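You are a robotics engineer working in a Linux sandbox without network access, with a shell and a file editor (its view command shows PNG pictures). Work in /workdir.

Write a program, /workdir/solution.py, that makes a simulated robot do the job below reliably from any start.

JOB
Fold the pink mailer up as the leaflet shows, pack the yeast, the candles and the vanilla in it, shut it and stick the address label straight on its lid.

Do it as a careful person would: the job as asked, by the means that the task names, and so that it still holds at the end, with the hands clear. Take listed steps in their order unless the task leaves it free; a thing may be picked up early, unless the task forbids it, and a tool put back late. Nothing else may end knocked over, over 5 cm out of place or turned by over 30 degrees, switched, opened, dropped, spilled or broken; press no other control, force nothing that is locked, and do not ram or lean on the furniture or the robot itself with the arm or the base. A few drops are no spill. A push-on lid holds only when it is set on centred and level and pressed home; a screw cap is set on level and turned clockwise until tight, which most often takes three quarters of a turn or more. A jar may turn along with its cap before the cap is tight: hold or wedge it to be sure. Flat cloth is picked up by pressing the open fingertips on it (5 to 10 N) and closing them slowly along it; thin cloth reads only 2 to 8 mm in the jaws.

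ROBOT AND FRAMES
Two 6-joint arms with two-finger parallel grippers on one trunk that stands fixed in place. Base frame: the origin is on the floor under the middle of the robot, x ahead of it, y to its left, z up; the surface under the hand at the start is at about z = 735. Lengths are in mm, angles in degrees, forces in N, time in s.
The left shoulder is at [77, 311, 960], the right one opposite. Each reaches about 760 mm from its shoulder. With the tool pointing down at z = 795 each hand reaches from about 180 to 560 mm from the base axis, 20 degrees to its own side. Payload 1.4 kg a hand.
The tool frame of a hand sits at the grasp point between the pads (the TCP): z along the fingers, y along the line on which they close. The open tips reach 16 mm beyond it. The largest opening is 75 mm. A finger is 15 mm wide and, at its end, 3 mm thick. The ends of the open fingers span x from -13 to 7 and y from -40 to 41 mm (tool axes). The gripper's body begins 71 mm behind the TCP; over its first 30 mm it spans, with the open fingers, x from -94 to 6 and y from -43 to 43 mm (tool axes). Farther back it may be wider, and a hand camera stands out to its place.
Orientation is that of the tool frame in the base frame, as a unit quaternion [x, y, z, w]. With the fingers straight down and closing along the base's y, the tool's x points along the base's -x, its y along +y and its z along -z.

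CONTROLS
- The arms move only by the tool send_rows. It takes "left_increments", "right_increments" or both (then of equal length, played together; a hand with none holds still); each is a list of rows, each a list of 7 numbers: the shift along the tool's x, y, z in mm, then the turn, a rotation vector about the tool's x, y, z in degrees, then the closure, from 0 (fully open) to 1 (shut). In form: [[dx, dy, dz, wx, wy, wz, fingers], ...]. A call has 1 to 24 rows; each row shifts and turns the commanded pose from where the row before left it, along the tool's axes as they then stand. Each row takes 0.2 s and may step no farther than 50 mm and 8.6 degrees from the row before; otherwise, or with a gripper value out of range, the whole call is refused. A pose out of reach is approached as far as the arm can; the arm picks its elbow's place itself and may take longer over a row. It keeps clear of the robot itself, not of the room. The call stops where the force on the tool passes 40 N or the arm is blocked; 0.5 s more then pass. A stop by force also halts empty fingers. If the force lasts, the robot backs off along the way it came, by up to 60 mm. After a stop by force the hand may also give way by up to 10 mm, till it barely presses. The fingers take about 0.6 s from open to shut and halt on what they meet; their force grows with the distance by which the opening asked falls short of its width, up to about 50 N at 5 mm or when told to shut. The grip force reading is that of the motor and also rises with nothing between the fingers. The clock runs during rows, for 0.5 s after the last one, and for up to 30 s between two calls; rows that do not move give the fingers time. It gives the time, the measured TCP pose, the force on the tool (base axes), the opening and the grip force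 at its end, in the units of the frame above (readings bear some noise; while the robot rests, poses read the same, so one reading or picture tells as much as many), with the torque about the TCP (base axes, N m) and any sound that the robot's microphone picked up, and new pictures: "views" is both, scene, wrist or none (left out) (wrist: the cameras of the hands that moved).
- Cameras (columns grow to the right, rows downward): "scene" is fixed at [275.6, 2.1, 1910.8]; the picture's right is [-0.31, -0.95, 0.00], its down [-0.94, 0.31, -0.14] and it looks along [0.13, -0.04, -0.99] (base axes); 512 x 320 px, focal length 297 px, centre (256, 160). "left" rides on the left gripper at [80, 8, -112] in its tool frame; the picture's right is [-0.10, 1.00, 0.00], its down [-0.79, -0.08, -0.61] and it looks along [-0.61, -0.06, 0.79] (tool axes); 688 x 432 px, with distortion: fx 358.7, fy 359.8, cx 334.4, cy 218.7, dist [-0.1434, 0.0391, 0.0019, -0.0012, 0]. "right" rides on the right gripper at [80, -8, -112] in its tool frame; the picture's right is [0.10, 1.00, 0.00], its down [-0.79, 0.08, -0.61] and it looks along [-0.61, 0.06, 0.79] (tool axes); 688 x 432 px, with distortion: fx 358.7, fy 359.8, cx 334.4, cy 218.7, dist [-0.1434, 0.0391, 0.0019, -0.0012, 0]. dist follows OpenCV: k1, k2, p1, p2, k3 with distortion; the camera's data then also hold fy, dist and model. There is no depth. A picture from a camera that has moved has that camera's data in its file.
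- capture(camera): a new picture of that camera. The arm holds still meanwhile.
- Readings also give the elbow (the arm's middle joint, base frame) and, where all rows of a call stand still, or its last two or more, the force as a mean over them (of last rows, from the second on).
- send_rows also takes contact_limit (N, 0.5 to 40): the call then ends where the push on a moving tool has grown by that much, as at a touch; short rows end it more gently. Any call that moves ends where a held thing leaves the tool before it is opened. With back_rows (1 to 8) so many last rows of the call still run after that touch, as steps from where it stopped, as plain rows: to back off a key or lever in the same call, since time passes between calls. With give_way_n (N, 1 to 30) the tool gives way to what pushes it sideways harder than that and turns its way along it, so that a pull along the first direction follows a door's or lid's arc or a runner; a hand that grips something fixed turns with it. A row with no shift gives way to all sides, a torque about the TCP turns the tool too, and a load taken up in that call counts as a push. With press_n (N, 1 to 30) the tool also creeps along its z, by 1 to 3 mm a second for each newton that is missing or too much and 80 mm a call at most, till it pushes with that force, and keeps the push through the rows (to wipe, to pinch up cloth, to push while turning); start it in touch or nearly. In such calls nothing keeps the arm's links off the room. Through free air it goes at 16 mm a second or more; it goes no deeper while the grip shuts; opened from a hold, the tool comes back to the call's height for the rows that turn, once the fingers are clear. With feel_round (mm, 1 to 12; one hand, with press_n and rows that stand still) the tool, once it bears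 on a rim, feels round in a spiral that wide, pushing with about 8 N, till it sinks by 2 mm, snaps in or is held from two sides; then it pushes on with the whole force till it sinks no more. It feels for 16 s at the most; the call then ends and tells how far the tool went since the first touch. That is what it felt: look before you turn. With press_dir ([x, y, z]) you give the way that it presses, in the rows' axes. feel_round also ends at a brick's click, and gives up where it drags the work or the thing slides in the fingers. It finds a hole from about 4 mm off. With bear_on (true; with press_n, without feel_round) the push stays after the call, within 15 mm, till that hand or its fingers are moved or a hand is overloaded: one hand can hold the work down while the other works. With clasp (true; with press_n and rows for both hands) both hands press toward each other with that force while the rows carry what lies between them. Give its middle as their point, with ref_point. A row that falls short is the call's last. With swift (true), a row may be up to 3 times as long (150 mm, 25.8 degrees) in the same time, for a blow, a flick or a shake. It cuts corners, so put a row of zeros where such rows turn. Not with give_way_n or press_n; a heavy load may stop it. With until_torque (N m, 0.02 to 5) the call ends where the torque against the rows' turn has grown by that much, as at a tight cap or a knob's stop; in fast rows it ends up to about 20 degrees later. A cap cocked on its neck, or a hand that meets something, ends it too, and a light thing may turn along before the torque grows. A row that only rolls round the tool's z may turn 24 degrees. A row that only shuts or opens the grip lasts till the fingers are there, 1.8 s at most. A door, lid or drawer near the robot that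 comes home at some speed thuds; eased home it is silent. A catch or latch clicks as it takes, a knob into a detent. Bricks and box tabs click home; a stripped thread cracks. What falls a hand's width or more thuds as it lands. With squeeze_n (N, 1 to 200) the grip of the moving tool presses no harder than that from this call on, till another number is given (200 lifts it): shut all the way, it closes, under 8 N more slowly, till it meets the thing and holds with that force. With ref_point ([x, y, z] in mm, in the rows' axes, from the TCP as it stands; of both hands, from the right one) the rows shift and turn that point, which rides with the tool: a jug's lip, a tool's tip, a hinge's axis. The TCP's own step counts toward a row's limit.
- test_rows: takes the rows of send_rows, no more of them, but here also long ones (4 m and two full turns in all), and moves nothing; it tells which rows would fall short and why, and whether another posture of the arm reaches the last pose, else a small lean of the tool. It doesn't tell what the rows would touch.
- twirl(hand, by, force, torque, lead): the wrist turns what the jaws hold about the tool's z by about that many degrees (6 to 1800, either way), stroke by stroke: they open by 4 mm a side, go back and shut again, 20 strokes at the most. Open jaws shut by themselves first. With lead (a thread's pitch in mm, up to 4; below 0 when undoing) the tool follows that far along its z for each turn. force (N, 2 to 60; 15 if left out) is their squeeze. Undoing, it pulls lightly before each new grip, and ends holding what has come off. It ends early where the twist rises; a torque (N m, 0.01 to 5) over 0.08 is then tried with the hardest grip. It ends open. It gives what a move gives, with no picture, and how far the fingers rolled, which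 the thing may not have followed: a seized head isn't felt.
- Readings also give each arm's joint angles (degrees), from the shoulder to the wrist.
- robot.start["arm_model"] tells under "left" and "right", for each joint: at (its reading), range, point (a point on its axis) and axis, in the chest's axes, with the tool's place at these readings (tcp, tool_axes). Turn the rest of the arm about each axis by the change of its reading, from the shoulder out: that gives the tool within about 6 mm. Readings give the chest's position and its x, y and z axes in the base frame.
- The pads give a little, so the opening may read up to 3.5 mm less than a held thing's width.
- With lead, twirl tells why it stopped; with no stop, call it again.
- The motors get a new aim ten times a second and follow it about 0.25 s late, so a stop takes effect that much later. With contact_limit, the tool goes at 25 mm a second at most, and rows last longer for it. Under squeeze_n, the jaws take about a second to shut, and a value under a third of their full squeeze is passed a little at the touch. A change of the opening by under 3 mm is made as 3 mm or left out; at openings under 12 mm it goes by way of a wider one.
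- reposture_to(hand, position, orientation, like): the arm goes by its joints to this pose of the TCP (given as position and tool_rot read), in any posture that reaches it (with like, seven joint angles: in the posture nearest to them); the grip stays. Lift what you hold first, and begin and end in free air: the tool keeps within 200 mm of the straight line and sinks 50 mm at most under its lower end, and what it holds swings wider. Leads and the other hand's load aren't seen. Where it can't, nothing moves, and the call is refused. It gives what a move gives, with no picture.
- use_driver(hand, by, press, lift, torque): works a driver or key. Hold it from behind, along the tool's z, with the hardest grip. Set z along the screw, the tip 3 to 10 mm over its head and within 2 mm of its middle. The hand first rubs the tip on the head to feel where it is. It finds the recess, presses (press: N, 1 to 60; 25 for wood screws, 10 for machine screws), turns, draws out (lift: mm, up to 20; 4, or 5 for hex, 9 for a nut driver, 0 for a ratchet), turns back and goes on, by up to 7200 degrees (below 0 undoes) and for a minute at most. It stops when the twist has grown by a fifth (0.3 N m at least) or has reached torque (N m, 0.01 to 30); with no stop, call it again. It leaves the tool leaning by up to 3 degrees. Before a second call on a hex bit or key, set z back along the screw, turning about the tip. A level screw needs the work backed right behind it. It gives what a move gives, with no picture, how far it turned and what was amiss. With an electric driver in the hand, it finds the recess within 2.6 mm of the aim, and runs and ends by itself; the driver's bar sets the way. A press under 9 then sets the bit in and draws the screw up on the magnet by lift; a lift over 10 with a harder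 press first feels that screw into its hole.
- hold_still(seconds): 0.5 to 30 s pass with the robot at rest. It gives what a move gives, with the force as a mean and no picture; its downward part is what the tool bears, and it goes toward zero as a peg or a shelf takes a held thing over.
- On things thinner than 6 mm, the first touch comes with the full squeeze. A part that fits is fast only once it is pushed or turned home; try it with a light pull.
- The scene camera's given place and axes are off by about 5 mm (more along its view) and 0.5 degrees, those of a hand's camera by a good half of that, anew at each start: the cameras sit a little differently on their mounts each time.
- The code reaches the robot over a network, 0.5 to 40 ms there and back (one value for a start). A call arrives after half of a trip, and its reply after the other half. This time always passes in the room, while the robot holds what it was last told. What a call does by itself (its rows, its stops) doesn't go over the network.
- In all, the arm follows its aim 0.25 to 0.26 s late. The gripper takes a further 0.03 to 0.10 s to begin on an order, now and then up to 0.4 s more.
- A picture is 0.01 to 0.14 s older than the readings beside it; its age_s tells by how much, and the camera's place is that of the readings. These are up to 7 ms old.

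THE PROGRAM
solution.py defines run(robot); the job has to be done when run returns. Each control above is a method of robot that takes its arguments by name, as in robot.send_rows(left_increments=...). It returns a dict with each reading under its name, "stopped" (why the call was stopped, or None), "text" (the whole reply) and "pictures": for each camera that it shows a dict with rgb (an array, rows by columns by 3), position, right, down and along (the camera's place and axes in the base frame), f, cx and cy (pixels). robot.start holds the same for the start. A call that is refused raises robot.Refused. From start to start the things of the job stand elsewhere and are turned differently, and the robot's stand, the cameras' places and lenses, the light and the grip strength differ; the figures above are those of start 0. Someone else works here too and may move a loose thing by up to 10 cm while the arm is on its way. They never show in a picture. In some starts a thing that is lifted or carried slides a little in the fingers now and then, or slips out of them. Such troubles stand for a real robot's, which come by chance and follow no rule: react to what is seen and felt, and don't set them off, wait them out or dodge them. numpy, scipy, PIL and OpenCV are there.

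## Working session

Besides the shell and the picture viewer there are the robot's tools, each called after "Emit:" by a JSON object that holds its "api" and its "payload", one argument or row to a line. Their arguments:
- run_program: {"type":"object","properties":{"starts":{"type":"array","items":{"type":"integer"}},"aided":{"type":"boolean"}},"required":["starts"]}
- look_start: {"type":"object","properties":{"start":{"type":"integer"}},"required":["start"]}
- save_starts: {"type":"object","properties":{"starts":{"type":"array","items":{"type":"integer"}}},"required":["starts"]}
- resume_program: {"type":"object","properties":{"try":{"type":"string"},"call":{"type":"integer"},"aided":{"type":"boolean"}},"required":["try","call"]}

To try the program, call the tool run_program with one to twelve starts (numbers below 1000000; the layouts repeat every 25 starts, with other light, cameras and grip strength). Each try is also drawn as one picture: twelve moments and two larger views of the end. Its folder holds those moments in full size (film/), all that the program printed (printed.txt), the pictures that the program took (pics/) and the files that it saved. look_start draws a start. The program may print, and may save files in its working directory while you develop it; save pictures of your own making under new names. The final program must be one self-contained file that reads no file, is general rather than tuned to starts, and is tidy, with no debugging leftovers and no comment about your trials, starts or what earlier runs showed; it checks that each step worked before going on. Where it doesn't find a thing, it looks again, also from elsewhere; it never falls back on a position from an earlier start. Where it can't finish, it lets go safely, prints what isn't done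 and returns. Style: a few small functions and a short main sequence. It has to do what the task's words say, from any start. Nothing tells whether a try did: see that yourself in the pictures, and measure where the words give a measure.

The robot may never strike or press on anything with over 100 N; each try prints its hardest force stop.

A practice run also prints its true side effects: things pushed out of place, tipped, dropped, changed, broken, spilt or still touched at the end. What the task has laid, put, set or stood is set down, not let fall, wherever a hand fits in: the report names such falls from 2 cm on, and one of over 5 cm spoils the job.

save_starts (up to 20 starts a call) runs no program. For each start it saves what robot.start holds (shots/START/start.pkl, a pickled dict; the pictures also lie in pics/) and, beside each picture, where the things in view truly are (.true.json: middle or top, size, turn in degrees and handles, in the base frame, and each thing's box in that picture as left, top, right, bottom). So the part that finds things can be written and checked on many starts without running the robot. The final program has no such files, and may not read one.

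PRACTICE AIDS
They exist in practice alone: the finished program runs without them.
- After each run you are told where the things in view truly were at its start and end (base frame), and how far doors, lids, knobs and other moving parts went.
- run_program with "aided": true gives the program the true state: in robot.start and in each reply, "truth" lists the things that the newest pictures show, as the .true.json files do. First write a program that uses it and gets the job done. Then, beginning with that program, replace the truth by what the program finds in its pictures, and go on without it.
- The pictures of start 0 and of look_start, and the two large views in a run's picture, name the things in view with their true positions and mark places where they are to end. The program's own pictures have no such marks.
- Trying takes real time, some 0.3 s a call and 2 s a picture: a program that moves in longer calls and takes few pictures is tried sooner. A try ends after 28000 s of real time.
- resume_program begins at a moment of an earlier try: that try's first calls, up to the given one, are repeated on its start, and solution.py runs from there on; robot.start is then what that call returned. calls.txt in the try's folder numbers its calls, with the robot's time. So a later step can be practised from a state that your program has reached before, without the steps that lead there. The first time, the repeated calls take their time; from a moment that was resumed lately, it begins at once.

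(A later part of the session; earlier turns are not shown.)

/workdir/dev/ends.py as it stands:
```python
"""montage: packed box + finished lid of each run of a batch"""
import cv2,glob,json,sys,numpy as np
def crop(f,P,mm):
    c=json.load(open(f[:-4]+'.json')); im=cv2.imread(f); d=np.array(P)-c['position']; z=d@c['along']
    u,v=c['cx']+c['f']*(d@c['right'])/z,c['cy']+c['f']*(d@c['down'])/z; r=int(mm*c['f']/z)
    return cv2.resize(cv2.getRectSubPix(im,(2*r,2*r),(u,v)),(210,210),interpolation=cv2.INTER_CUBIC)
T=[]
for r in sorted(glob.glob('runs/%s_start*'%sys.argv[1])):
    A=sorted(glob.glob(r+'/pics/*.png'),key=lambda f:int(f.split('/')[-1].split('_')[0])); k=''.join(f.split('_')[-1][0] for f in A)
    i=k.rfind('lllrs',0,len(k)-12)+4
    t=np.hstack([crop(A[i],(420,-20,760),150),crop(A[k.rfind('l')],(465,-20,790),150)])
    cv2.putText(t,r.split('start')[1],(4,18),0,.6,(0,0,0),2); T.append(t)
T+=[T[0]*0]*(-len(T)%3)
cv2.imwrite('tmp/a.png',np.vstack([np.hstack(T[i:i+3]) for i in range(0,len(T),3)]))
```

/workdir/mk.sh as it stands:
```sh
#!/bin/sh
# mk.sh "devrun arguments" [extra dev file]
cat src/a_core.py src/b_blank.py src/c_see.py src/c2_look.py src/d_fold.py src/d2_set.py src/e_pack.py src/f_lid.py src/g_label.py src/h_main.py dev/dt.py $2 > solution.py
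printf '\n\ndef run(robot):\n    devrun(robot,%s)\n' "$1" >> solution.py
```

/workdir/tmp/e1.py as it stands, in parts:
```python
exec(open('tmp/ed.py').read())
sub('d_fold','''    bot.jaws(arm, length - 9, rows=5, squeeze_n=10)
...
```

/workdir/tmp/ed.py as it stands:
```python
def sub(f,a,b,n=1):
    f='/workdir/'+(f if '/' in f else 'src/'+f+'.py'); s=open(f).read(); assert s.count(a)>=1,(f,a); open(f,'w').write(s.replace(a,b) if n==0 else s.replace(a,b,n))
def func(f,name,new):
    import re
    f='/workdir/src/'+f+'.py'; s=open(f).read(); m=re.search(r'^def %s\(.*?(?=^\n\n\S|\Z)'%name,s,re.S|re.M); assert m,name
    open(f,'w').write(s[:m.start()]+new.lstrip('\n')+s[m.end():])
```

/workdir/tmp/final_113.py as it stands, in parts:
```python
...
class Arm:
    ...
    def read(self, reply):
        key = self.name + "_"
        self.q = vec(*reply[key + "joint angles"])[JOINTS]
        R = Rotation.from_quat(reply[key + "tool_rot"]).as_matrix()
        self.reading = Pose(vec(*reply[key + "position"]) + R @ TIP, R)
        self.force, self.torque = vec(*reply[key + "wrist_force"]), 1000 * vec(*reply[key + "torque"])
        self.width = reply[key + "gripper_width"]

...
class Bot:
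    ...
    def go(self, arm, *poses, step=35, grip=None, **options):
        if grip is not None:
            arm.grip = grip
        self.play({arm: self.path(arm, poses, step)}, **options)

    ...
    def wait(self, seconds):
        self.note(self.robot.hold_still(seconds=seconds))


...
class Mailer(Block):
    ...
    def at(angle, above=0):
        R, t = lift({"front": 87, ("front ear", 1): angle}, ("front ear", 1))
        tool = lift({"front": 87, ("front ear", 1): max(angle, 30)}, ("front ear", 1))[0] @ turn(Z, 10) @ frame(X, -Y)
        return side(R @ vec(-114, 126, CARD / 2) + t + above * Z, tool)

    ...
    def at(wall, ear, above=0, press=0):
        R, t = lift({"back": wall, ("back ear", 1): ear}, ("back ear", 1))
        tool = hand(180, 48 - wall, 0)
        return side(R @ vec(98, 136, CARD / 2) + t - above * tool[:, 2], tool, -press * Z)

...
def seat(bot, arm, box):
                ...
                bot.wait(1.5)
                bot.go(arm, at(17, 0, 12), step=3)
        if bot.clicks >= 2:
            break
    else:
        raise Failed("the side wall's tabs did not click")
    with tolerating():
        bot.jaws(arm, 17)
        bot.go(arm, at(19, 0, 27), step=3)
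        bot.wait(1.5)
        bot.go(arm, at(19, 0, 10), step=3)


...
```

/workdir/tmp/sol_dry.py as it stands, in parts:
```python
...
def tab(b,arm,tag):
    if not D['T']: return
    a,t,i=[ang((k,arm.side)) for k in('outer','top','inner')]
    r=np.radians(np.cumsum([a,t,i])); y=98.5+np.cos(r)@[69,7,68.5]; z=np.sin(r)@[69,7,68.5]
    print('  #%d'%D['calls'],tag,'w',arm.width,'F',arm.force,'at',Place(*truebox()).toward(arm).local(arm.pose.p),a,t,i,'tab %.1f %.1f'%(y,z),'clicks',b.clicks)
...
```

Emit:
{"api": "run_program", "payload": {
  "starts": [243,224,227,228,231,233,235,238,241,244,245,246]
}}

```text
start 243: the program ran to its end; ended at 1520 s after 998 calls; force stops 0; side effects: none; picture: runs/113_start243/film.png
truly, at the start (base frame, mm): pink mailer middle [317.0, -53.0, 736.0], turned -97.0 degrees; yeast middle [418.0, 411.0, 745.0], turned -24.0 degrees; pink mailer inside top [321.0, -54.0, 738.0], turned -97.0 degrees; candles middle [462.0, 224.0, 744.0], turned 106.0 degrees; vanilla middle [319.0, 394.0, 744.0], turned -59.0 degrees; address label middle [466.0, -380.0, 810.0], turned -80.0 degrees; pink mailer front wall middle [222.0, -42.0, 736.0], turned to 0.0 degrees (shut 90.0, open 0.0); pink mailer left inner wall middle [341.0, 154.0, 736.0], turned to 0.0 degrees (shut 90.0, open 0.0); pink mailer right front ear middle [209.0, -164.0, 736.0], turned to -0.0 degrees (shut 90.0, open 0.0); pink mailer right outer wall middle [301.0, -185.0, 736.0], turned to 0.0 degrees (shut 90.0, open 0.0); pink mailer back wall middle [412.0, -64.0, 736.0], turned to -0.0 degrees (shut 90.0, open 0.0); pink mailer left wall top middle [337.0, 117.0, 736.0], turned to 0.0 degrees (shut 90.0, open 0.0); pink mailer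 left front ear middle [237.0, 80.0, 736.0], turned to -0.0 degrees (shut 90.0, open 0.0); pink mailer left outer wall middle [332.0, 79.0, 736.0], turned to 0.0 degrees (shut 90.0, open 0.0); pink mailer right wall top middle [297.0, -223.0, 736.0], turned to 0.0 degrees (shut 90.0, open 0.0); pink mailer right back ear middle [397.0, -186.0, 736.0], turned to 0.0 degrees (shut 90.0, open 0.0)
truly, at the end (base frame, mm): pink mailer middle [466.0, 30.0, 736.0], turned -67.0 degrees; address label middle [478.0, 10.0, 805.0], turned -66.0 degrees; label feeder middle [506.0, -373.0, 772.0], turned -80.0 degrees
truly, parts that move: pink mailer front wall turns from 90 (shut) to 0 (open) degrees: 0 at the start, 0 to 147 on the way, 89.3 at the end; pink mailer left inner wall turns from 90 (shut) to 0 (open) degrees: 0 at the start, 0 to 135.9 on the way, 89.5 at the end; pink mailer right front ear turns from 90 (shut) to 0 (open) degrees: -0 at the start, -27.9 to 154.8 on the way, 89.6 at the end; pink mailer right outer wall turns from 90 (shut) to 0 (open) degrees: 0 at the start, 0 to 90.5 on the way, 89.6 at the end; pink mailer back wall turns from 90 (shut) to 0 (open) degrees: -0 at the start, -0 to 111.5 on the way, 91.1 at the end; pink mailer left wall top turns from 90 (shut) to 0 (open) degrees: 0 at the start, -0.2 to 92 on the way, 90 at the end; pink mailer left front ear turns from 90 (shut) to 0 (open) degrees: -0 at the start, -27.9 to 154.4 on the way, 89.6 at the end; pink mailer left outer wall turns from 90 (shut) to 0 (open) degrees: 0 at the start, -1.3 to 90.5 on the way, 89.6 at the end
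The mailer is folded, packed, shut and labelled.

start 224: the program ran to its end; ended at 1517 s after 967 calls; force stops 0; side effects: none; picture: runs/113_start224/film.png
truly, at the start (base frame, mm): pink mailer middle [341.0, -194.0, 736.0], turned -97.0 degrees; yeast middle [484.0, 104.0, 745.0], turned -133.0 degrees; pink mailer inside top [345.0, -194.0, 738.0], turned -97.0 degrees; candles middle [503.0, 339.0, 744.0], turned 47.0 degrees; vanilla middle [477.0, 223.0, 744.0], turned -43.0 degrees; address label middle [464.0, -554.0, 810.0], turned -53.0 degrees; pink mailer front wall middle [246.0, -183.0, 736.0], turned to 0.0 degrees (shut 90.0, open 0.0); pink mailer back wall middle [436.0, -205.0, 736.0], turned to -0.0 degrees (shut 90.0, open 0.0); pink mailer right outer wall middle [325.0, -326.0, 736.0], turned to 0.0 degrees (shut 90.0, open 0.0); pink mailer right front ear middle [232.0, -304.0, 736.0], turned to -0.0 degrees (shut 90.0, open 0.0); pink mailer right back ear middle [420.0, -327.0, 736.0], turned to 0.0 degrees (shut 90.0, open 0.0); pink mailer left outer wall middle [357.0, -62.0, 736.0], turned to 0.0 degrees (shut 90.0, open 0.0); pink mailer right wall top middle [321.0, -364.0, 736.0], turned to 0.0 degrees (shut 90.0, open 0.0); pink mailer left front ear middle [261.0, -61.0, 736.0], turned to -0.0 degrees (shut 90.0, open 0.0); pink mailer left back ear middle [449.0, -83.0, 736.0], turned to 0.0 degrees (shut 90.0, open 0.0); pink mailer left wall top middle [361.0, -24.0, 736.0], turned to 0.0 degrees (shut 90.0, open 0.0)
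truly, at the end (base frame, mm): pink mailer middle [462.0, -34.0, 736.0], turned -64.0 degrees; address label middle [476.0, -55.0, 805.0], turned -65.0 degrees; label feeder middle [496.0, -529.0, 772.0], turned -53.0 degrees
truly, parts that move: pink mailer front wall turns from 90 (shut) to 0 (open) degrees: 0 at the start, 0 to 142.9 on the way, 89.3 at the end; pink mailer back wall turns from 90 (shut) to 0 (open) degrees: -0 at the start, -0 to 110.9 on the way, 91.1 at the end; pink mailer right outer wall turns from 90 (shut) to 0 (open) degrees: 0 at the start, -0.6 to 90.5 on the way, 89.6 at the end; pink mailer right front ear turns from 90 (shut) to 0 (open) degrees: -0 at the start, -17.9 to 154.9 on the way, 89.5 at the end; pink mailer right back ear turns from 90 (shut) to 0 (open) degrees: 0 at the start, -1.4 to 158.3 on the way, 89.6 at the end; pink mailer left outer wall turns from 90 (shut) to 0 (open) degrees: 0 at the start, 0 to 90.4 on the way, 89.6 at the end; pink mailer right wall top turns from 90 (shut) to 0 (open) degrees: 0 at the start, 0 to 92.9 on the way, 92 at the end; pink mailer left front ear turns from 90 (shut) to 0 (open) degrees: -0 at the start, -17.9 to 154.3 on the way, 89.5 at the end
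The mailer is folded, packed, shut and labelled.

start 227: the program ran to its end; ended at 1467 s after 958 calls; force stops 0; side effects: none; picture: runs/113_start227/film.png
truly, at the start (base frame, mm): pink mailer middle [309.0, -169.0, 736.0], turned -77.0 degrees; yeast middle [358.0, 117.0, 745.0], turned 114.0 degrees; pink mailer inside top [313.0, -168.0, 738.0], turned -77.0 degrees; candles middle [503.0, 75.0, 744.0], turned 116.0 degrees; vanilla middle [468.0, 225.0, 744.0], turned -129.0 degrees; address label middle [524.0, -518.0, 810.0], turned -114.0 degrees; pink mailer right outer wall middle [339.0, -298.0, 736.0], turned to 0.0 degrees (shut 90.0, open 0.0); pink mailer back wall middle [403.0, -147.0, 736.0], turned to -0.0 degrees (shut 90.0, open 0.0); pink mailer right back ear middle [429.0, -267.0, 736.0], turned to 0.0 degrees (shut 90.0, open 0.0); pink mailer front wall middle [216.0, -190.0, 736.0], turned to 0.0 degrees (shut 90.0, open 0.0); pink mailer left inner wall middle [263.0, 34.0, 736.0], turned to 0.0 degrees (shut 90.0, open 0.0); pink mailer right wall top middle [348.0, -335.0, 736.0], turned to 0.0 degrees (shut 90.0, open 0.0); pink mailer right front ear middle [245.0, -310.0, 736.0], turned to -0.0 degrees (shut 90.0, open 0.0); pink mailer left wall top middle [271.0, -2.0, 736.0], turned to 0.0 degrees (shut 90.0, open 0.0); pink mailer left outer wall middle [279.0, -39.0, 736.0], turned to 0.0 degrees (shut 90.0, open 0.0); pink mailer right inner wall middle [356.0, -372.0, 736.0], turned to 0.0 degrees (shut 90.0, open 0.0)
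truly, at the end (base frame, mm): pink mailer middle [467.0, -27.0, 736.0], turned -64.0 degrees; address label middle [481.0, -46.0, 805.0], turned -64.0 degrees; label feeder middle [561.0, -535.0, 772.0], turned -114.0 degrees
truly, parts that move: pink mailer right outer wall turns from 90 (shut) to 0 (open) degrees: 0 at the start, -1.4 to 90.5 on the way, 89.6 at the end; pink mailer back wall turns from 90 (shut) to 0 (open) degrees: -0 at the start, -0 to 110.3 on the way, 91.1 at the end; pink mailer right back ear turns from 90 (shut) to 0 (open) degrees: 0 at the start, -1.4 to 155.9 on the way, 89.6 at the end; pink mailer front wall turns from 90 (shut) to 0 (open) degrees: 0 at the start, 0 to 143.1 on the way, 89.3 at the end; pink mailer left inner wall turns from 90 (shut) to 0 (open) degrees: 0 at the start, 0 to 137.3 on the way, 89.6 at the end; pink mailer right wall top turns from 90 (shut) to 0 (open) degrees: 0 at the start, -0.1 to 93.2 on the way, 92 at the end; pink mailer right front ear turns from 90 (shut) to 0 (open) degrees: -0 at the start, -18.3 to 155.2 on the way, 89.5 at the end; pink mailer left wall top turns from 90 (shut) to 0 (open) degrees: 0 at the start, 0 to 91.9 on the way, 89.8 at the end
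The mailer is folded, packed, shut and labelled.

start 228: the program ran to its end; ended at 1488 s after 980 calls; force stops 0; side effects: none; picture: runs/113_start228/film.png
truly, at the start (base frame, mm): pink mailer middle [382.0, 5.0, 736.0], turned -113.0 degrees; yeast middle [298.0, 354.0, 745.0], turned 163.0 degrees; pink mailer inside top [386.0, 4.0, 738.0], turned -113.0 degrees; candles middle [481.0, 305.0, 744.0], turned -7.0 degrees; vanilla middle [388.0, 366.0, 744.0], turned 167.0 degrees; address label middle [472.0, -430.0, 810.0], turned -69.0 degrees; pink mailer left front ear middle [344.0, 155.0, 736.0], turned to -0.0 degrees (shut 90.0, open 0.0); pink mailer left wall top middle [450.0, 162.0, 736.0], turned to 0.0 degrees (shut 90.0, open 0.0); pink mailer left inner wall middle [465.0, 196.0, 736.0], turned to 0.0 degrees (shut 90.0, open 0.0); pink mailer left outer wall middle [435.0, 127.0, 736.0], turned to 0.0 degrees (shut 90.0, open 0.0); pink mailer right front ear middle [247.0, -70.0, 737.0], turned to -0.0 degrees (shut 90.0, open 0.0); pink mailer right outer wall middle [329.0, -117.0, 736.0], turned to -0.0 degrees (shut 90.0, open 0.0); pink mailer right wall top middle [314.0, -152.0, 737.0], turned to 0.0 degrees (shut 90.0, open 0.0); pink mailer right inner wall middle [299.0, -186.0, 737.0], turned to 0.0 degrees (shut 90.0, open 0.0); pink mailer front wall middle [294.0, 43.0, 736.0], turned to 0.0 degrees (shut 90.0, open 0.0); pink mailer left back ear middle [518.0, 80.0, 736.0], turned to 0.0 degrees (shut 90.0, open 0.0)
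truly, at the end (base frame, mm): address label middle [482.0, -7.0, 805.0], turned -66.0 degrees; label feeder middle [510.0, -416.0, 772.0], turned -69.0 degrees
truly, parts that move: pink mailer left front ear turns from 90 (shut) to 0 (open) degrees: -0 at the start, -20.4 to 155.3 on the way, 89.5 at the end; pink mailer left wall top turns from 90 (shut) to 0 (open) degrees: 0 at the start, -0.1 to 92 on the way, 89.8 at the end; pink mailer left inner wall turns from 90 (shut) to 0 (open) degrees: 0 at the start, 0 to 137.9 on the way, 89.6 at the end; pink mailer left outer wall turns from 90 (shut) to 0 (open) degrees: 0 at the start, -0.6 to 90.5 on the way, 89.6 at the end; pink mailer right front ear turns from 90 (shut) to 0 (open) degrees: -0 at the start, -20.4 to 155.3 on the way, 89.5 at the end; pink mailer right outer wall turns from 90 (shut) to 0 (open) degrees: -0 at the start, -0 to 90.5 on the way, 89.6 at the end; pink mailer right wall top turns from 90 (shut) to 0 (open) degrees: 0 at the start, 0 to 92.5 on the way, 91.3 at the end; pink mailer right inner wall turns from 90 (shut) to 0 (open) degrees: 0 at the start, 0 to 134.8 on the way, 88.1 at the end
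The mailer is folded, packed, shut and labelled.

start 231: the program ran to its end; ended at 1458 s after 945 calls; force stops 0; side effects: none; picture: runs/113_start231/film.png
truly, at the start (base frame, mm): pink mailer middle [383.0, -192.0, 736.0], turned -83.0 degrees; yeast middle [295.0, 108.0, 745.0], turned 147.0 degrees; pink mailer inside top [387.0, -192.0, 738.0], turned -83.0 degrees; candles middle [421.0, 176.0, 744.0], turned -90.0 degrees; vanilla middle [507.0, 62.0, 744.0], turned -38.0 degrees; address label middle [539.0, -505.0, 810.0], turned -95.0 degrees; pink mailer left inner wall middle [357.0, 14.0, 736.0], turned to 0.0 degrees (shut 90.0, open 0.0); pink mailer left wall top middle [362.0, -23.0, 736.0], turned to 0.0 degrees (shut 90.0, open 0.0); pink mailer left front ear middle [274.0, -83.0, 736.0], turned to -0.0 degrees (shut 90.0, open 0.0); pink mailer left outer wall middle [366.0, -60.0, 736.0], turned to 0.0 degrees (shut 90.0, open 0.0); pink mailer front wall middle [288.0, -204.0, 736.0], turned to 0.0 degrees (shut 90.0, open 0.0); pink mailer left back ear middle [462.0, -59.0, 736.0], turned to 0.0 degrees (shut 90.0, open 0.0); pink mailer right front ear middle [305.0, -326.0, 736.0], turned to -0.0 degrees (shut 90.0, open 0.0); pink mailer right outer wall middle [400.0, -324.0, 736.0], turned to 0.0 degrees (shut 90.0, open 0.0); pink mailer right wall top middle [405.0, -362.0, 736.0], turned to 0.0 degrees (shut 90.0, open 0.0); pink mailer back wall middle [478.0, -180.0, 736.0], turned to -0.0 degrees (shut 90.0, open 0.0)
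truly, at the end (base frame, mm): pink mailer middle [466.0, -31.0, 736.0], turned -65.0 degrees; address label middle [474.0, -50.0, 805.0], turned -65.0 degrees; label feeder middle [579.0, -508.0, 772.0], turned -95.0 degrees
truly, parts that move: pink mailer left inner wall turns from 90 (shut) to 0 (open) degrees: 0 at the start, 0 to 138.3 on the way, 89.8 at the end; pink mailer left wall top turns from 90 (shut) to 0 (open) degrees: 0 at the start, 0 to 91.9 on the way, 89.6 at the end; pink mailer left front ear turns from 90 (shut) to 0 (open) degrees: -0 at the start, -22.1 to 154.5 on the way, 89.5 at the end; pink mailer left outer wall turns from 90 (shut) to 0 (open) degrees: 0 at the start, 0 to 90.5 on the way, 89.6 at the end; pink mailer front wall turns from 90 (shut) to 0 (open) degrees: 0 at the start, 0 to 144.5 on the way, 89.3 at the end; pink mailer left back ear turns from 90 (shut) to 0 (open) degrees: 0 at the start, -1.6 to 155.8 on the way, 89.6 at the end; pink mailer right front ear turns from 90 (shut) to 0 (open) degrees: -0 at the start, -22.1 to 156.1 on the way, 89.5 at the end; pink mailer right outer wall turns from 90 (shut) to 0 (open) degrees: 0 at the start, -1.4 to 90.5 on the way, 89.6 at the end
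The mailer is folded, packed, shut and labelled.

start 233: the program ran to its end; ended at 1476 s after 969 calls; force stops 0; side effects: none; picture: runs/113_start233/film.png
truly, at the start (base frame, mm): pink mailer middle [411.0, -176.0, 736.0], turned -78.0 degrees; yeast middle [304.0, 128.0, 745.0], turned -82.0 degrees; pink mailer inside top [415.0, -175.0, 738.0], turned -78.0 degrees; candles middle [416.0, 163.0, 744.0], turned 112.0 degrees; vanilla middle [461.0, 253.0, 744.0], turned -14.0 degrees; address label middle [552.0, -428.0, 810.0], turned -102.0 degrees; pink mailer front wall middle [317.0, -196.0, 736.0], turned to 0.0 degrees (shut 90.0, open 0.0); pink mailer left inner wall middle [367.0, 28.0, 736.0], turned to 0.0 degrees (shut 90.0, open 0.0); pink mailer right front ear middle [344.0, -315.0, 736.0], turned to -0.0 degrees (shut 90.0, open 0.0); pink mailer left front ear middle [292.0, -76.0, 736.0], turned to -0.0 degrees (shut 90.0, open 0.0); pink mailer left wall top middle [375.0, -8.0, 736.0], turned to 0.0 degrees (shut 90.0, open 0.0); pink mailer right outer wall middle [438.0, -306.0, 736.0], turned to 0.0 degrees (shut 90.0, open 0.0); pink mailer left outer wall middle [383.0, -46.0, 736.0], turned to 0.0 degrees (shut 90.0, open 0.0); pink mailer back wall middle [505.0, -155.0, 736.0], turned to -0.0 degrees (shut 90.0, open 0.0); pink mailer right wall top middle [446.0, -343.0, 736.0], turned to 0.0 degrees (shut 90.0, open 0.0); pink mailer right back ear middle [529.0, -276.0, 736.0], turned to 0.0 degrees (shut 90.0, open 0.0)
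truly, at the end (base frame, mm): pink mailer middle [465.0, -6.0, 736.0], turned -65.0 degrees; address label middle [476.0, -25.0, 805.0], turned -65.0 degrees
truly, parts that move: pink mailer front wall turns from 90 (shut) to 0 (open) degrees: 0 at the start, 0 to 147.9 on the way, 89.3 at the end; pink mailer left inner wall turns from 90 (shut) to 0 (open) degrees: 0 at the start, 0 to 137.8 on the way, 90.3 at the end; pink mailer right front ear turns from 90 (shut) to 0 (open) degrees: -0 at the start, -31.3 to 154.8 on the way, 89.5 at the end; pink mailer left front ear turns from 90 (shut) to 0 (open) degrees: -0 at the start, -31.3 to 154.3 on the way, 89.5 at the end; pink mailer left wall top turns from 90 (shut) to 0 (open) degrees: 0 at the start, 0 to 92 on the way, 89.1 at the end; pink mailer right outer wall turns from 90 (shut) to 0 (open) degrees: 0 at the start, -1.4 to 90.5 on the way, 89.6 at the end; pink mailer left outer wall turns from 90 (shut) to 0 (open) degrees: 0 at the start, 0 to 90.5 on the way, 89.6 at the end; pink mailer back wall turns from 90 (shut) to 0 (open) degrees: -0 at the start, -0 to 111.3 on the way, 91.1 at the end
The mailer is folded, packed, shut and labelled.

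start 235: the program ran to its end; ended at 1628 s after 1036 calls; force stops 0; side effects: none; picture: runs/113_start235/film.png
truly, at the start (base frame, mm): pink mailer middle [457.0, -227.0, 736.0], turned 28.0 degrees; yeast middle [320.0, 173.0, 745.0], turned -141.0 degrees; pink mailer inside top [455.0, -223.0, 738.0], turned 28.0 degrees; candles middle [419.0, 194.0, 744.0], turned 1.0 degrees; vanilla middle [576.0, 197.0, 744.0], turned 154.0 degrees; address label middle [385.0, -492.0, 810.0], turned -118.0 degrees; pink mailer tuck flap middle [324.0, 21.0, 736.0], turned to 0.0 degrees (shut 90.0, open 0.0); pink mailer left back ear middle [305.0, -201.0, 736.0], turned to 0.0 degrees (shut 90.0, open 0.0); pink mailer left outer wall middle [340.0, -290.0, 736.0], turned to 0.0 degrees (shut 90.0, open 0.0); pink mailer left wall top middle [307.0, -308.0, 736.0], turned to 0.0 degrees (shut 90.0, open 0.0); pink mailer lid middle [367.0, -59.0, 736.0], turned to -0.0 degrees (shut 90.0, open 0.0); pink mailer left lid wing middle [268.0, -112.0, 736.0], turned to 0.0 degrees (shut 90.0, open 0.0); pink mailer left inner wall middle [274.0, -325.0, 736.0], turned to 0.0 degrees (shut 90.0, open 0.0); pink mailer back wall middle [412.0, -142.0, 736.0], turned to -0.0 degrees (shut 90.0, open 0.0); pink mailer left front ear middle [394.0, -368.0, 736.0], turned to -0.0 degrees (shut 90.0, open 0.0); pink mailer right lid wing middle [466.0, -5.0, 736.0], turned to 0.0 degrees (shut 90.0, open 0.0)
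truly, at the end (base frame, mm): pink mailer middle [462.0, -35.0, 736.0], turned -64.0 degrees; address label middle [476.0, -57.0, 805.0], turned -65.0 degrees; label feeder middle [421.0, -511.0, 772.0], turned -118.0 degrees
truly, parts that move: pink mailer tuck flap turns from 90 (shut) to 0 (open) degrees: 0 at the start, -0.5 to 118.9 on the way, 88.5 at the end; pink mailer left back ear turns from 90 (shut) to 0 (open) degrees: 0 at the start, -1.7 to 154.4 on the way, 89.6 at the end; pink mailer left outer wall turns from 90 (shut) to 0 (open) degrees: 0 at the start, -0.1 to 90.4 on the way, 89.6 at the end; pink mailer left wall top turns from 90 (shut) to 0 (open) degrees: 0 at the start, 0 to 92.3 on the way, 89.9 at the end; pink mailer lid turns from 90 (shut) to 0 (open) degrees: -0 at the start, -31.8 to 91.5 on the way, 91.1 at the end; pink mailer left lid wing turns from 90 (shut) to 0 (open) degrees: 0 at the start, 0 to 160 on the way, 89.2 at the end; pink mailer left inner wall turns from 90 (shut) to 0 (open) degrees: 0 at the start, 0 to 136.3 on the way, 89.5 at the end; pink mailer back wall turns from 90 (shut) to 0 (open) degrees: -0 at the start, -0 to 111.3 on the way, 91.1 at the end
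A move failed (the back wall slipped out of the fingers); going on.
The mailer is folded, packed, shut and labelled.

start 238: the program ran to its end; ended at 1497 s after 966 calls; force stops 0; side effects: none; picture: runs/113_start238/film.png
truly, at the start (base frame, mm): pink mailer middle [372.0, -216.0, 736.0], turned -63.0 degrees; yeast middle [324.0, 123.0, 745.0], turned 178.0 degrees; pink mailer inside top [376.0, -214.0, 738.0], turned -63.0 degrees; candles middle [503.0, 85.0, 744.0], turned 140.0 degrees; vanilla middle [411.0, 217.0, 744.0], turned 141.0 degrees; address label middle [526.0, -568.0, 810.0], turned -94.0 degrees; pink mailer left inner wall middle [277.0, -30.0, 736.0], turned to 0.0 degrees (shut 90.0, open 0.0); pink mailer left wall top middle [294.0, -63.0, 736.0], turned to 0.0 degrees (shut 90.0, open 0.0); pink mailer front wall middle [287.0, -259.0, 736.0], turned to 0.0 degrees (shut 90.0, open 0.0); pink mailer left front ear middle [232.0, -150.0, 736.0], turned to -0.0 degrees (shut 90.0, open 0.0); pink mailer left outer wall middle [312.0, -97.0, 736.0], turned to 0.0 degrees (shut 90.0, open 0.0); pink mailer left back ear middle [401.0, -63.0, 736.0], turned to 0.0 degrees (shut 90.0, open 0.0); pink mailer back wall middle [458.0, -172.0, 736.0], turned to -0.0 degrees (shut 90.0, open 0.0); pink mailer right front ear middle [344.0, -368.0, 736.0], turned to -0.0 degrees (shut 90.0, open 0.0); pink mailer right outer wall middle [433.0, -334.0, 736.0], turned to 0.0 degrees (shut 90.0, open 0.0); pink mailer left lid wing middle [491.0, -28.0, 736.0], turned to 0.0 degrees (shut 90.0, open 0.0)
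truly, at the end (base frame, mm): pink mailer middle [470.0, -32.0, 736.0], turned -69.0 degrees; address label middle [485.0, -52.0, 805.0], turned -69.0 degrees; label feeder middle [566.0, -570.0, 772.0], turned -94.0 degrees
truly, parts that move: pink mailer left inner wall turns from 90 (shut) to 0 (open) degrees: 0 at the start, 0 to 137.9 on the way, 90 at the end; pink mailer left wall top turns from 90 (shut) to 0 (open) degrees: 0 at the start, -0.2 to 92 on the way, 89.4 at the end; pink mailer front wall turns from 90 (shut) to 0 (open) degrees: 0 at the start, 0 to 143.9 on the way, 89.3 at the end; pink mailer left front ear turns from 90 (shut) to 0 (open) degrees: -0 at the start, -20.7 to 155.1 on the way, 89.5 at the end; pink mailer left outer wall turns from 90 (shut) to 0 (open) degrees: 0 at the start, 0 to 90.5 on the way, 89.6 at the end; pink mailer left back ear turns from 90 (shut) to 0 (open) degrees: 0 at the start, -1.8 to 153.7 on the way, 89.6 at the end; pink mailer back wall turns from 90 (shut) to 0 (open) degrees: -0 at the start, -0 to 110.7 on the way, 91 at the end; pink mailer right front ear turns from 90 (shut) to 0 (open) degrees: -0 at the start, -20.7 to 155.4 on the way, 89.5 at the end
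The mailer is folded, packed, shut and labelled.

start 241: the program ran to its end; ended at 1508 s after 968 calls; force stops 0; side effects: none; picture: runs/113_start241/film.png
truly, at the start (base frame, mm): pink mailer middle [423.0, -97.0, 736.0], turned -66.0 degrees; yeast middle [325.0, 271.0, 745.0], turned 148.0 degrees; pink mailer inside top [426.0, -95.0, 738.0], turned -66.0 degrees; candles middle [470.0, 403.0, 744.0], turned -42.0 degrees; vanilla middle [480.0, 281.0, 744.0], turned -64.0 degrees; address label middle [447.0, -411.0, 810.0], turned -126.0 degrees; pink mailer left inner wall middle [337.0, 93.0, 736.0], turned to 0.0 degrees (shut 90.0, open 0.0); pink mailer left wall top middle [353.0, 59.0, 736.0], turned to 0.0 degrees (shut 90.0, open 0.0); pink mailer left outer wall middle [368.0, 25.0, 736.0], turned to 0.0 degrees (shut 90.0, open 0.0); label feeder middle [480.0, -435.0, 772.0], turned -126.0 degrees; pink mailer left front ear middle [286.0, -23.0, 736.0], turned to -0.0 degrees (shut 90.0, open 0.0); pink mailer left back ear middle [459.0, 54.0, 736.0], turned to 0.0 degrees (shut 90.0, open 0.0); pink mailer right front ear middle [386.0, -247.0, 736.0], turned to -0.0 degrees (shut 90.0, open 0.0); pink mailer left lid wing middle [551.0, 85.0, 736.0], turned to 0.0 degrees (shut 90.0, open 0.0); pink mailer right inner wall middle [508.0, -286.0, 736.0], turned to 0.0 degrees (shut 90.0, open 0.0); pink mailer right wall top middle [492.0, -252.0, 736.0], turned to 0.0 degrees (shut 90.0, open 0.0)
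truly, at the end (base frame, mm): pink mailer middle [457.0, 3.0, 736.0], turned -66.0 degrees; address label middle [463.0, -18.0, 805.0], turned -67.0 degrees; label feeder middle [480.0, -435.0, 772.0], turned -126.0 degrees
truly, parts that move: pink mailer left inner wall turns from 90 (shut) to 0 (open) degrees: 0 at the start, 0 to 139.3 on the way, 88.2 at the end; pink mailer left wall top turns from 90 (shut) to 0 (open) degrees: 0 at the start, -0.1 to 93.4 on the way, 91.2 at the end; pink mailer left outer wall turns from 90 (shut) to 0 (open) degrees: 0 at the start, 0 to 90.4 on the way, 89.6 at the end; pink mailer left front ear turns from 90 (shut) to 0 (open) degrees: -0 at the start, -24.2 to 154.1 on the way, 89.5 at the end; pink mailer left back ear turns from 90 (shut) to 0 (open) degrees: 0 at the start, -1.4 to 156.4 on the way, 89.6 at the end; pink mailer right front ear turns from 90 (shut) to 0 (open) degrees: -0 at the start, -24.2 to 155.1 on the way, 89.5 at the end; pink mailer left lid wing turns from 90 (shut) to 0 (open) degrees: 0 at the start, 0 to 160.1 on the way, 90.7 at the end; pink mailer right inner wall turns from 90 (shut) to 0 (open) degrees: 0 at the start, -0.1 to 137.4 on the way, 87.2 at the end
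The mailer is folded, packed, shut and labelled.

start 244: the program ran to its end; ended at 1477 s after 947 calls; force stops 0; side effects: none; picture: runs/113_start244/film.png
truly, at the start (base frame, mm): pink mailer middle [394.0, -218.0, 736.0], turned -94.0 degrees; yeast middle [445.0, 95.0, 745.0], turned 78.0 degrees; pink mailer inside top [398.0, -218.0, 738.0], turned -94.0 degrees; candles middle [570.0, 93.0, 744.0], turned 107.0 degrees; vanilla middle [394.0, 261.0, 744.0], turned -10.0 degrees; address label middle [608.0, -491.0, 810.0], turned -68.0 degrees; pink mailer left inner wall middle [407.0, -10.0, 736.0], turned to 0.0 degrees (shut 90.0, open 0.0); pink mailer left wall top middle [405.0, -48.0, 736.0], turned to 0.0 degrees (shut 90.0, open 0.0); pink mailer front wall middle [298.0, -212.0, 736.0], turned to 0.0 degrees (shut 90.0, open 0.0); pink mailer left front ear middle [307.0, -90.0, 736.0], turned to -0.0 degrees (shut 90.0, open 0.0); pink mailer right front ear middle [292.0, -334.0, 736.0], turned to -0.0 degrees (shut 90.0, open 0.0); pink mailer right outer wall middle [385.0, -351.0, 736.0], turned to 0.0 degrees (shut 90.0, open 0.0); pink mailer left outer wall middle [402.0, -85.0, 736.0], turned to 0.0 degrees (shut 90.0, open 0.0); pink mailer back wall middle [490.0, -224.0, 736.0], turned to -0.0 degrees (shut 90.0, open 0.0); pink mailer right wall top middle [383.0, -389.0, 736.0], turned to 0.0 degrees (shut 90.0, open 0.0); pink mailer right back ear middle [481.0, -346.0, 736.0], turned to 0.0 degrees (shut 90.0, open 0.0)
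truly, at the end (base frame, mm): pink mailer middle [467.0, -31.0, 736.0], turned -63.0 degrees; address label middle [483.0, -48.0, 805.0], turned -63.0 degrees
truly, parts that move: pink mailer left inner wall turns from 90 (shut) to 0 (open) degrees: 0 at the start, 0 to 137 on the way, 89.7 at the end; pink mailer left wall top turns from 90 (shut) to 0 (open) degrees: 0 at the start, -0.5 to 92.4 on the way, 89.7 at the end; pink mailer front wall turns from 90 (shut) to 0 (open) degrees: 0 at the start, 0 to 145.8 on the way, 89.3 at the end; pink mailer left front ear turns from 90 (shut) to 0 (open) degrees: -0 at the start, -26 to 154.2 on the way, 89.5 at the end; pink mailer right front ear turns from 90 (shut) to 0 (open) degrees: -0 at the start, -26 to 154.5 on the way, 89.5 at the end; pink mailer right outer wall turns from 90 (shut) to 0 (open) degrees: 0 at the start, -1.6 to 90.5 on the way, 89.6 at the end; pink mailer left outer wall turns from 90 (shut) to 0 (open) degrees: 0 at the start, 0 to 90.5 on the way, 89.6 at the end; pink mailer back wall turns from 90 (shut) to 0 (open) degrees: -0 at the start, -0 to 111.5 on the way, 91.1 at the end
The mailer is folded, packed, shut and labelled.

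start 245: the program ran to its end; ended at 1489 s after 959 calls; force stops 0; side effects: none; picture: runs/113_start245/film.png
truly, at the start (base frame, mm): pink mailer middle [342.0, -192.0, 736.0], turned -112.0 degrees; yeast middle [298.0, 50.0, 745.0], turned -136.0 degrees; pink mailer inside top [346.0, -194.0, 738.0], turned -112.0 degrees; candles middle [451.0, 266.0, 744.0], turned 44.0 degrees; vanilla middle [283.0, 217.0, 744.0], turned 24.0 degrees; address label middle [473.0, -581.0, 810.0], turned -92.0 degrees; pink mailer left front ear middle [300.0, -43.0, 736.0], turned to -0.0 degrees (shut 90.0, open 0.0); pink mailer left wall top middle [406.0, -34.0, 736.0], turned to 0.0 degrees (shut 90.0, open 0.0); pink mailer left inner wall middle [420.0, 1.0, 736.0], turned to 0.0 degrees (shut 90.0, open 0.0); pink mailer right outer wall middle [293.0, -316.0, 736.0], turned to 0.0 degrees (shut 90.0, open 0.0); pink mailer left outer wall middle [392.0, -69.0, 736.0], turned to 0.0 degrees (shut 90.0, open 0.0); pink mailer right front ear middle [209.0, -271.0, 736.0], turned to -0.0 degrees (shut 90.0, open 0.0); pink mailer right wall top middle [279.0, -351.0, 736.0], turned to 0.0 degrees (shut 90.0, open 0.0); pink mailer front wall middle [253.0, -157.0, 736.0], turned to 0.0 degrees (shut 90.0, open 0.0); pink mailer right back ear middle [384.0, -341.0, 736.0], turned to 0.0 degrees (shut 90.0, open 0.0); pink mailer back wall middle [431.0, -228.0, 736.0], turned to -0.0 degrees (shut 90.0, open 0.0)
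truly, at the end (base frame, mm): pink mailer middle [455.0, -28.0, 736.0], turned -69.0 degrees; address label middle [463.0, -49.0, 805.0], turned -70.0 degrees; label feeder middle [514.0, -582.0, 772.0], turned -92.0 degrees
truly, parts that move: pink mailer left front ear turns from 90 (shut) to 0 (open) degrees: -0 at the start, -29.7 to 155.1 on the way, 89.5 at the end; pink mailer left wall top turns from 90 (shut) to 0 (open) degrees: 0 at the start, -0.1 to 92.3 on the way, 89.6 at the end; pink mailer left inner wall turns from 90 (shut) to 0 (open) degrees: 0 at the start, 0 to 136.8 on the way, 89.9 at the end; pink mailer right outer wall turns from 90 (shut) to 0 (open) degrees: 0 at the start, -0.9 to 90.5 on the way, 89.6 at the end; pink mailer left outer wall turns from 90 (shut) to 0 (open) degrees: 0 at the start, 0 to 90.5 on the way, 89.6 at the end; pink mailer right front ear turns from 90 (shut) to 0 (open) degrees: -0 at the start, -29.7 to 155.1 on the way, 89.5 at the end; pink mailer right wall top turns from 90 (shut) to 0 (open) degrees: 0 at the start, -0.1 to 92.3 on the way, 91 at the end; pink mailer front wall turns from 90 (shut) to 0 (open) degrees: 0 at the start, 0 to 147.8 on the way, 89.3 at the end
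The mailer is folded, packed, shut and labelled.

start 246: the program ran to its end; ended at 1469 s after 966 calls; force stops 0; side effects: none; picture: runs/113_start246/film.png
truly, at the start (base frame, mm): pink mailer middle [421.0, -56.0, 736.0], turned -98.0 degrees; yeast middle [366.0, 287.0, 745.0], turned -111.0 degrees; pink mailer inside top [425.0, -57.0, 738.0], turned -98.0 degrees; candles middle [562.0, 166.0, 744.0], turned -168.0 degrees; vanilla middle [502.0, 378.0, 744.0], turned 163.0 degrees; address label middle [392.0, -428.0, 810.0], turned -68.0 degrees; pink mailer left inner wall middle [449.0, 150.0, 736.0], turned to 0.0 degrees (shut 90.0, open 0.0); pink mailer left wall top middle [444.0, 113.0, 736.0], turned to 0.0 degrees (shut 90.0, open 0.0); pink mailer left front ear middle [344.0, 78.0, 736.0], turned to -0.0 degrees (shut 90.0, open 0.0); pink mailer left outer wall middle [439.0, 76.0, 736.0], turned to 0.0 degrees (shut 90.0, open 0.0); label feeder middle [429.0, -413.0, 772.0], turned -68.0 degrees; pink mailer left back ear middle [531.0, 53.0, 736.0], turned to 0.0 degrees (shut 90.0, open 0.0); pink mailer right inner wall middle [393.0, -262.0, 736.0], turned to 0.0 degrees (shut 90.0, open 0.0); pink mailer front wall middle [326.0, -43.0, 736.0], turned to 0.0 degrees (shut 90.0, open 0.0); pink mailer right wall top middle [398.0, -225.0, 736.0], turned to 0.0 degrees (shut 90.0, open 0.0); pink mailer left lid wing middle [625.0, 30.0, 736.0], turned to 0.0 degrees (shut 90.0, open 0.0)
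truly, at the end (base frame, mm): address label middle [476.0, 2.0, 805.0], turned -64.0 degrees; label feeder middle [429.0, -413.0, 772.0], turned -68.0 degrees
truly, parts that move: pink mailer left inner wall turns from 90 (shut) to 0 (open) degrees: 0 at the start, 0 to 136.9 on the way, 95.8 at the end; pink mailer left wall top turns from 90 (shut) to 0 (open) degrees: 0 at the start, 0 to 86.7 on the way, 83.5 at the end; pink mailer left front ear turns from 90 (shut) to 0 (open) degrees: -0 at the start, -17.2 to 154.3 on the way, 89.5 at the end; pink mailer left outer wall turns from 90 (shut) to 0 (open) degrees: 0 at the start, -0.6 to 90.5 on the way, 89.6 at the end; pink mailer left back ear turns from 90 (shut) to 0 (open) degrees: 0 at the start, -1.4 to 153.4 on the way, 89.6 at the end; pink mailer right inner wall turns from 90 (shut) to 0 (open) degrees: 0 at the start, 0 to 138.1 on the way, 87.4 at the end; pink mailer front wall turns from 90 (shut) to 0 (open) degrees: 0 at the start, 0 to 142.7 on the way, 89.3 at the end; pink mailer right wall top turns from 90 (shut) to 0 (open) degrees: 0 at the start, 0 to 93.4 on the way, 92 at the end
The mailer is folded, packed, shut and labelled.
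```

```bash
cd /workdir; cmp solution.py tmp/final_113.py; python3 dev/ends.py 113; for r in 112_start221 112_start211 112_start203 093_start71; do echo $r; sed -n '/== lock the left/,/== lock the right/p' runs/$r/log.txt | grep -E "anchored|pinched w|leant|pressed|eased|home|heard|look|TEXT" | cut -c1-170; done
```

```text
112_start221
  #661 anchored r tip 26,100,41 err 2,4,-0 F 0,1,10 w 2.2 M427,9 y-2 t0 B=85 F=80 Ri=21 eLB=89 eRB=91 eRF=89
  #687 pinched w 9.2 F [-2.7  3.2  3.3] at [ 7.3 97.7 30.6] 90.4 57.7 121.8 tab 92.0 4.2 clicks 0
  #689 leant w 18.9 F [ 0.3 -3.6 -1.9] at [-55.6  95.3  29.6] 90.3 51.9 121.2 tab 84.7 5.2 clicks 0
  #690 TEXT stopped in row 3 (left hand): the held thing left the tool; the commanded pose is now the measured one
  #693 pressed w 10.8 F [  3.6 -11.2  24.4] at [-60.2  91.8  13.1] 89.9 70.2 109.8 tab 91.9 2.9 clicks 0
  #695 TEXT heard: click, click
  #696 eased w 10.5 F [-0.9  0.  13.8] at [-55.9  93.4  18.5] 89.7 91.9 88.4 tab 91.9 0.3 clicks 2
  #699 home w 16.2 F [ 2.3 -5.  21.4] at [-58.7  89.1  16.2] 89.6 91.7 88.3 tab 91.5 0.3 clicks 2
#715 look26 [429.3  14.1  -3.7] off [ 0.4 -1.  -1.1] F=88 B=87(+3) eLF=90 eLB=90 Lo=90 Lt=91 Li=88 eRF=89 eRB=88 Ri=21(+4) 
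112_start211
  #546 anchored r tip 24,98,38 err -0,2,-3 F -1,2,12 w 2.3 M417,28 y2 t0 B=85 F=84 Ri=22 eLB=90 eRB=92 eRF=89
  #571 pinched w 9.2 F [-2.6  3.4  3.4] at [18.7 97.7 30.6] 90.4 57.5 122.0 tab 92.0 4.2 clicks 0
  #573 leant w 18.4 F [ 1.3 -3.4 -2. ] at [-45.1  97.2  29. ] 90.4 51.3 123.0 tab 86.2 5.1 clicks 0
  #575 TEXT stopped in row 3 (left hand): the held thing left the tool; the commanded pose is now the measured one
  #576 TEXT heard: click, click
  #577 pressed w 10.1 F [-1.1 -7.9 29.9] at [-48.2  95.9  17.7] 89.6 92.3 88.1 tab 92.0 0.3 clicks 2
  #580 eased w 10.6 F [-3.1  0.2 14.5] at [-44.6  94.9  21.3] 89.6 92.3 88.1 tab 92.0 0.3 clicks 2
  #583 home w 17.5 F [ 1.2 -0.6 25.2] at [-47.5  92.6  20.8] 89.6 91.5 87.9 tab 90.8 0.4 clicks 2
#599 look21 [419.9  33.   -0.4] off [-0.5 -0.3 -0.4] F=88 B=87(+3) eLF=90 eLB=90 Lo=90 Lt=92 Li=88 eRF=89 eRB=90 Ri=22 
112_start203
  #572 anchored r tip 24,99,38 err 0,2,-3 F -1,-1,12 w 2.2 M422,16 y-1 t0 B=86 F=86 Ri=21 eLB=89 eRB=91 eRF=90
  #598 pinched w 9.0 F [-2.9  2.4  0.8] at [14.8 97.6 30.4] 90.4 57.7 121.8 tab 92.0 4.2 clicks 0
  #600 leant w 18.2 F [ 2.6 -4.2 -2.4] at [-49.2  96.1  30.3] 90.4 49.4 124.0 tab 85.3 5.4 clicks 0
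  #601 TEXT stopped in row 3 (left hand): the held thing left the tool; the commanded pose is now the measured one
  #603 TEXT stopped in row 3 (left hand): the held thing left the tool; the commanded pose is now the measured one
  #604 TEXT heard: click, click
  #605 pressed w 10.6 F [  2.  -11.1  26.8] at [-52.4  95.   15.6] 89.6 84.1 96.2 tab 91.9 1.3 clicks 2
  #608 eased w 10.9 F [-1.1 -0.3 13.5] at [-49.1  94.8  20.3] 89.6 92.3 88.0 tab 91.9 0.3 clicks 2
  #611 home w 16.6 F [ 0.6 -3.5 22.1] at [-51.1  91.5  19.3] 89.5 91.6 87.8 tab 90.8 0.4 clicks 2
#627 look22 [424.6  18.9  -2.2] off [ 0.8 -1.  -0.2] F=88 B=87(+3) eLF=90 eLB=90 Lo=90 Lt=92 Li=88 eRF=90 eRB=89 Ri=21 
093_start71
  #687 anchored r tip 27,100,41 err 4,4,-0 F -2,0,15 w 2.3 M401,9 y-2 t0 B=85 F=86 Ri=21 eLB=88 eRB=92 eRF=90
  #713 pinched w 9.1 F [-4.   3.5  2.1] at [ 4.4 98.6 31.5] 90.4 57.6 121.9 tab 92.0 4.2 clicks 0
  #715 leant w 18.5 F [ 1.9 -4.9 -2. ] at [-59.4  94.3  32.1] 90.4 47.7 124.6 tab 84.1 5.7 clicks 0
  #717 TEXT stopped in row 6 (left hand): the held thing left the tool; the commanded pose is now the measured one
  #718 TEXT heard: click, click
  #719 pressed w 10.5 F [ 2.3 -8.8 24.2] at [-65.4  88.1  11.5] 89.7 80.5 99.8 tab 92.0 1.7 clicks 2
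  #722 eased w 10.4 F [-0.7 -1.3 14. ] at [-61.1  91.4  18.1] 89.6 92.4 87.9 tab 91.9 0.3 clicks 2
  #725 home w 17.0 F [ 2.7 -4.8 21.8] at [-62.7  86.6  15.6] 89.5 91.6 87.8 tab 90.8 0.4 clicks 2
#741 look27 [405.3  17.3  -6.4] off [-3.1  0.5 -0.1] F=88 B=87(+3) eLF=90 eLB=90 Lo=90 Lt=92 Li=88 eRF=90 eRB=86(+3) Ri=21(+3) 
```

View /workdir/tmp/a.png

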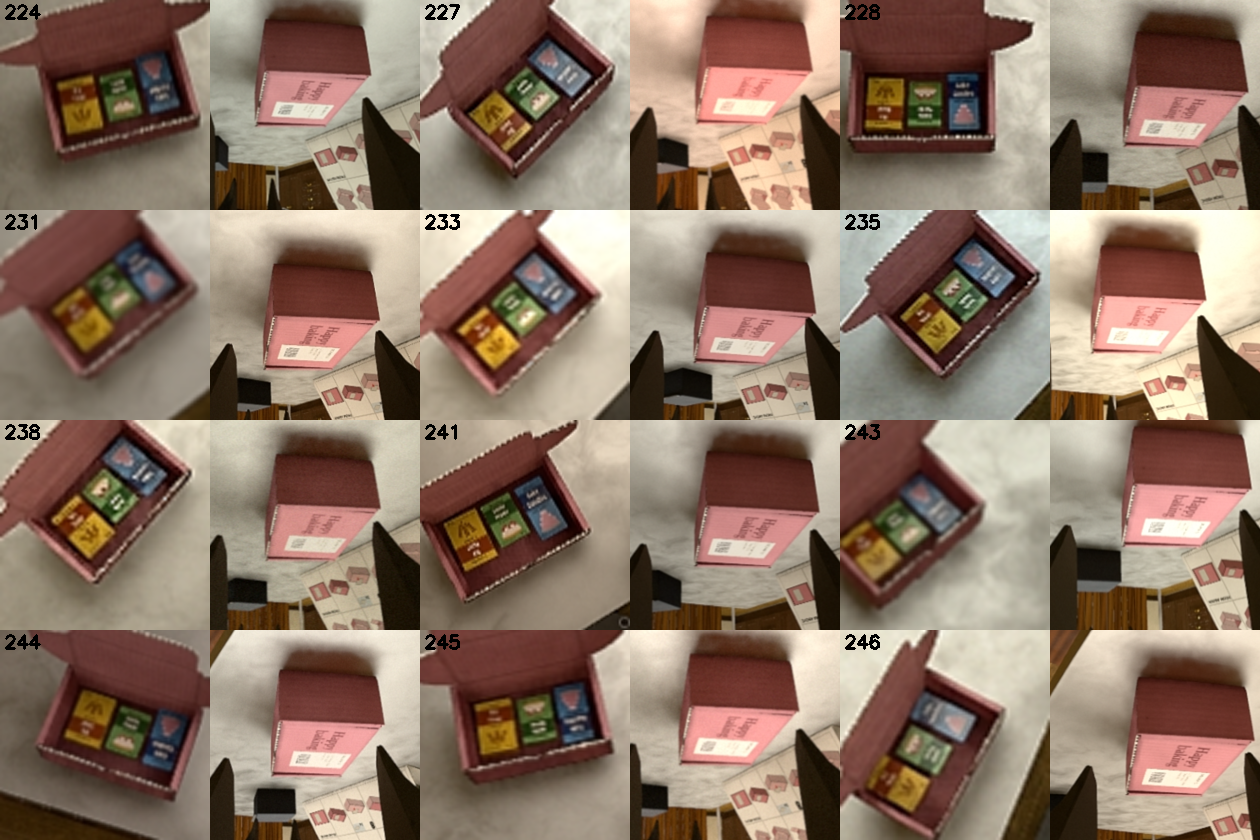

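```bash
cd /workdir && python3 - <<'E'
exec(open('tmp/ed.py').read())
sub('d_fold','''        bot.go(arm, at(19, 0, 27), step=3)
        bot.wait(1.5)
        tab(bot, arm, 'home')
''','''        for out, press in ((0, 27), (-3, 30), (2, 31), (-3, 32), (0, 32)):  # rocking works tight tabs right home
            bot.go(arm, *[at(19, out, press)] * 3, step=3)
            tab(bot, arm, 'home')
''')
E
sh mk.sh "truth=False,stop='lock the right wall'"
```

```text
(no output)
```

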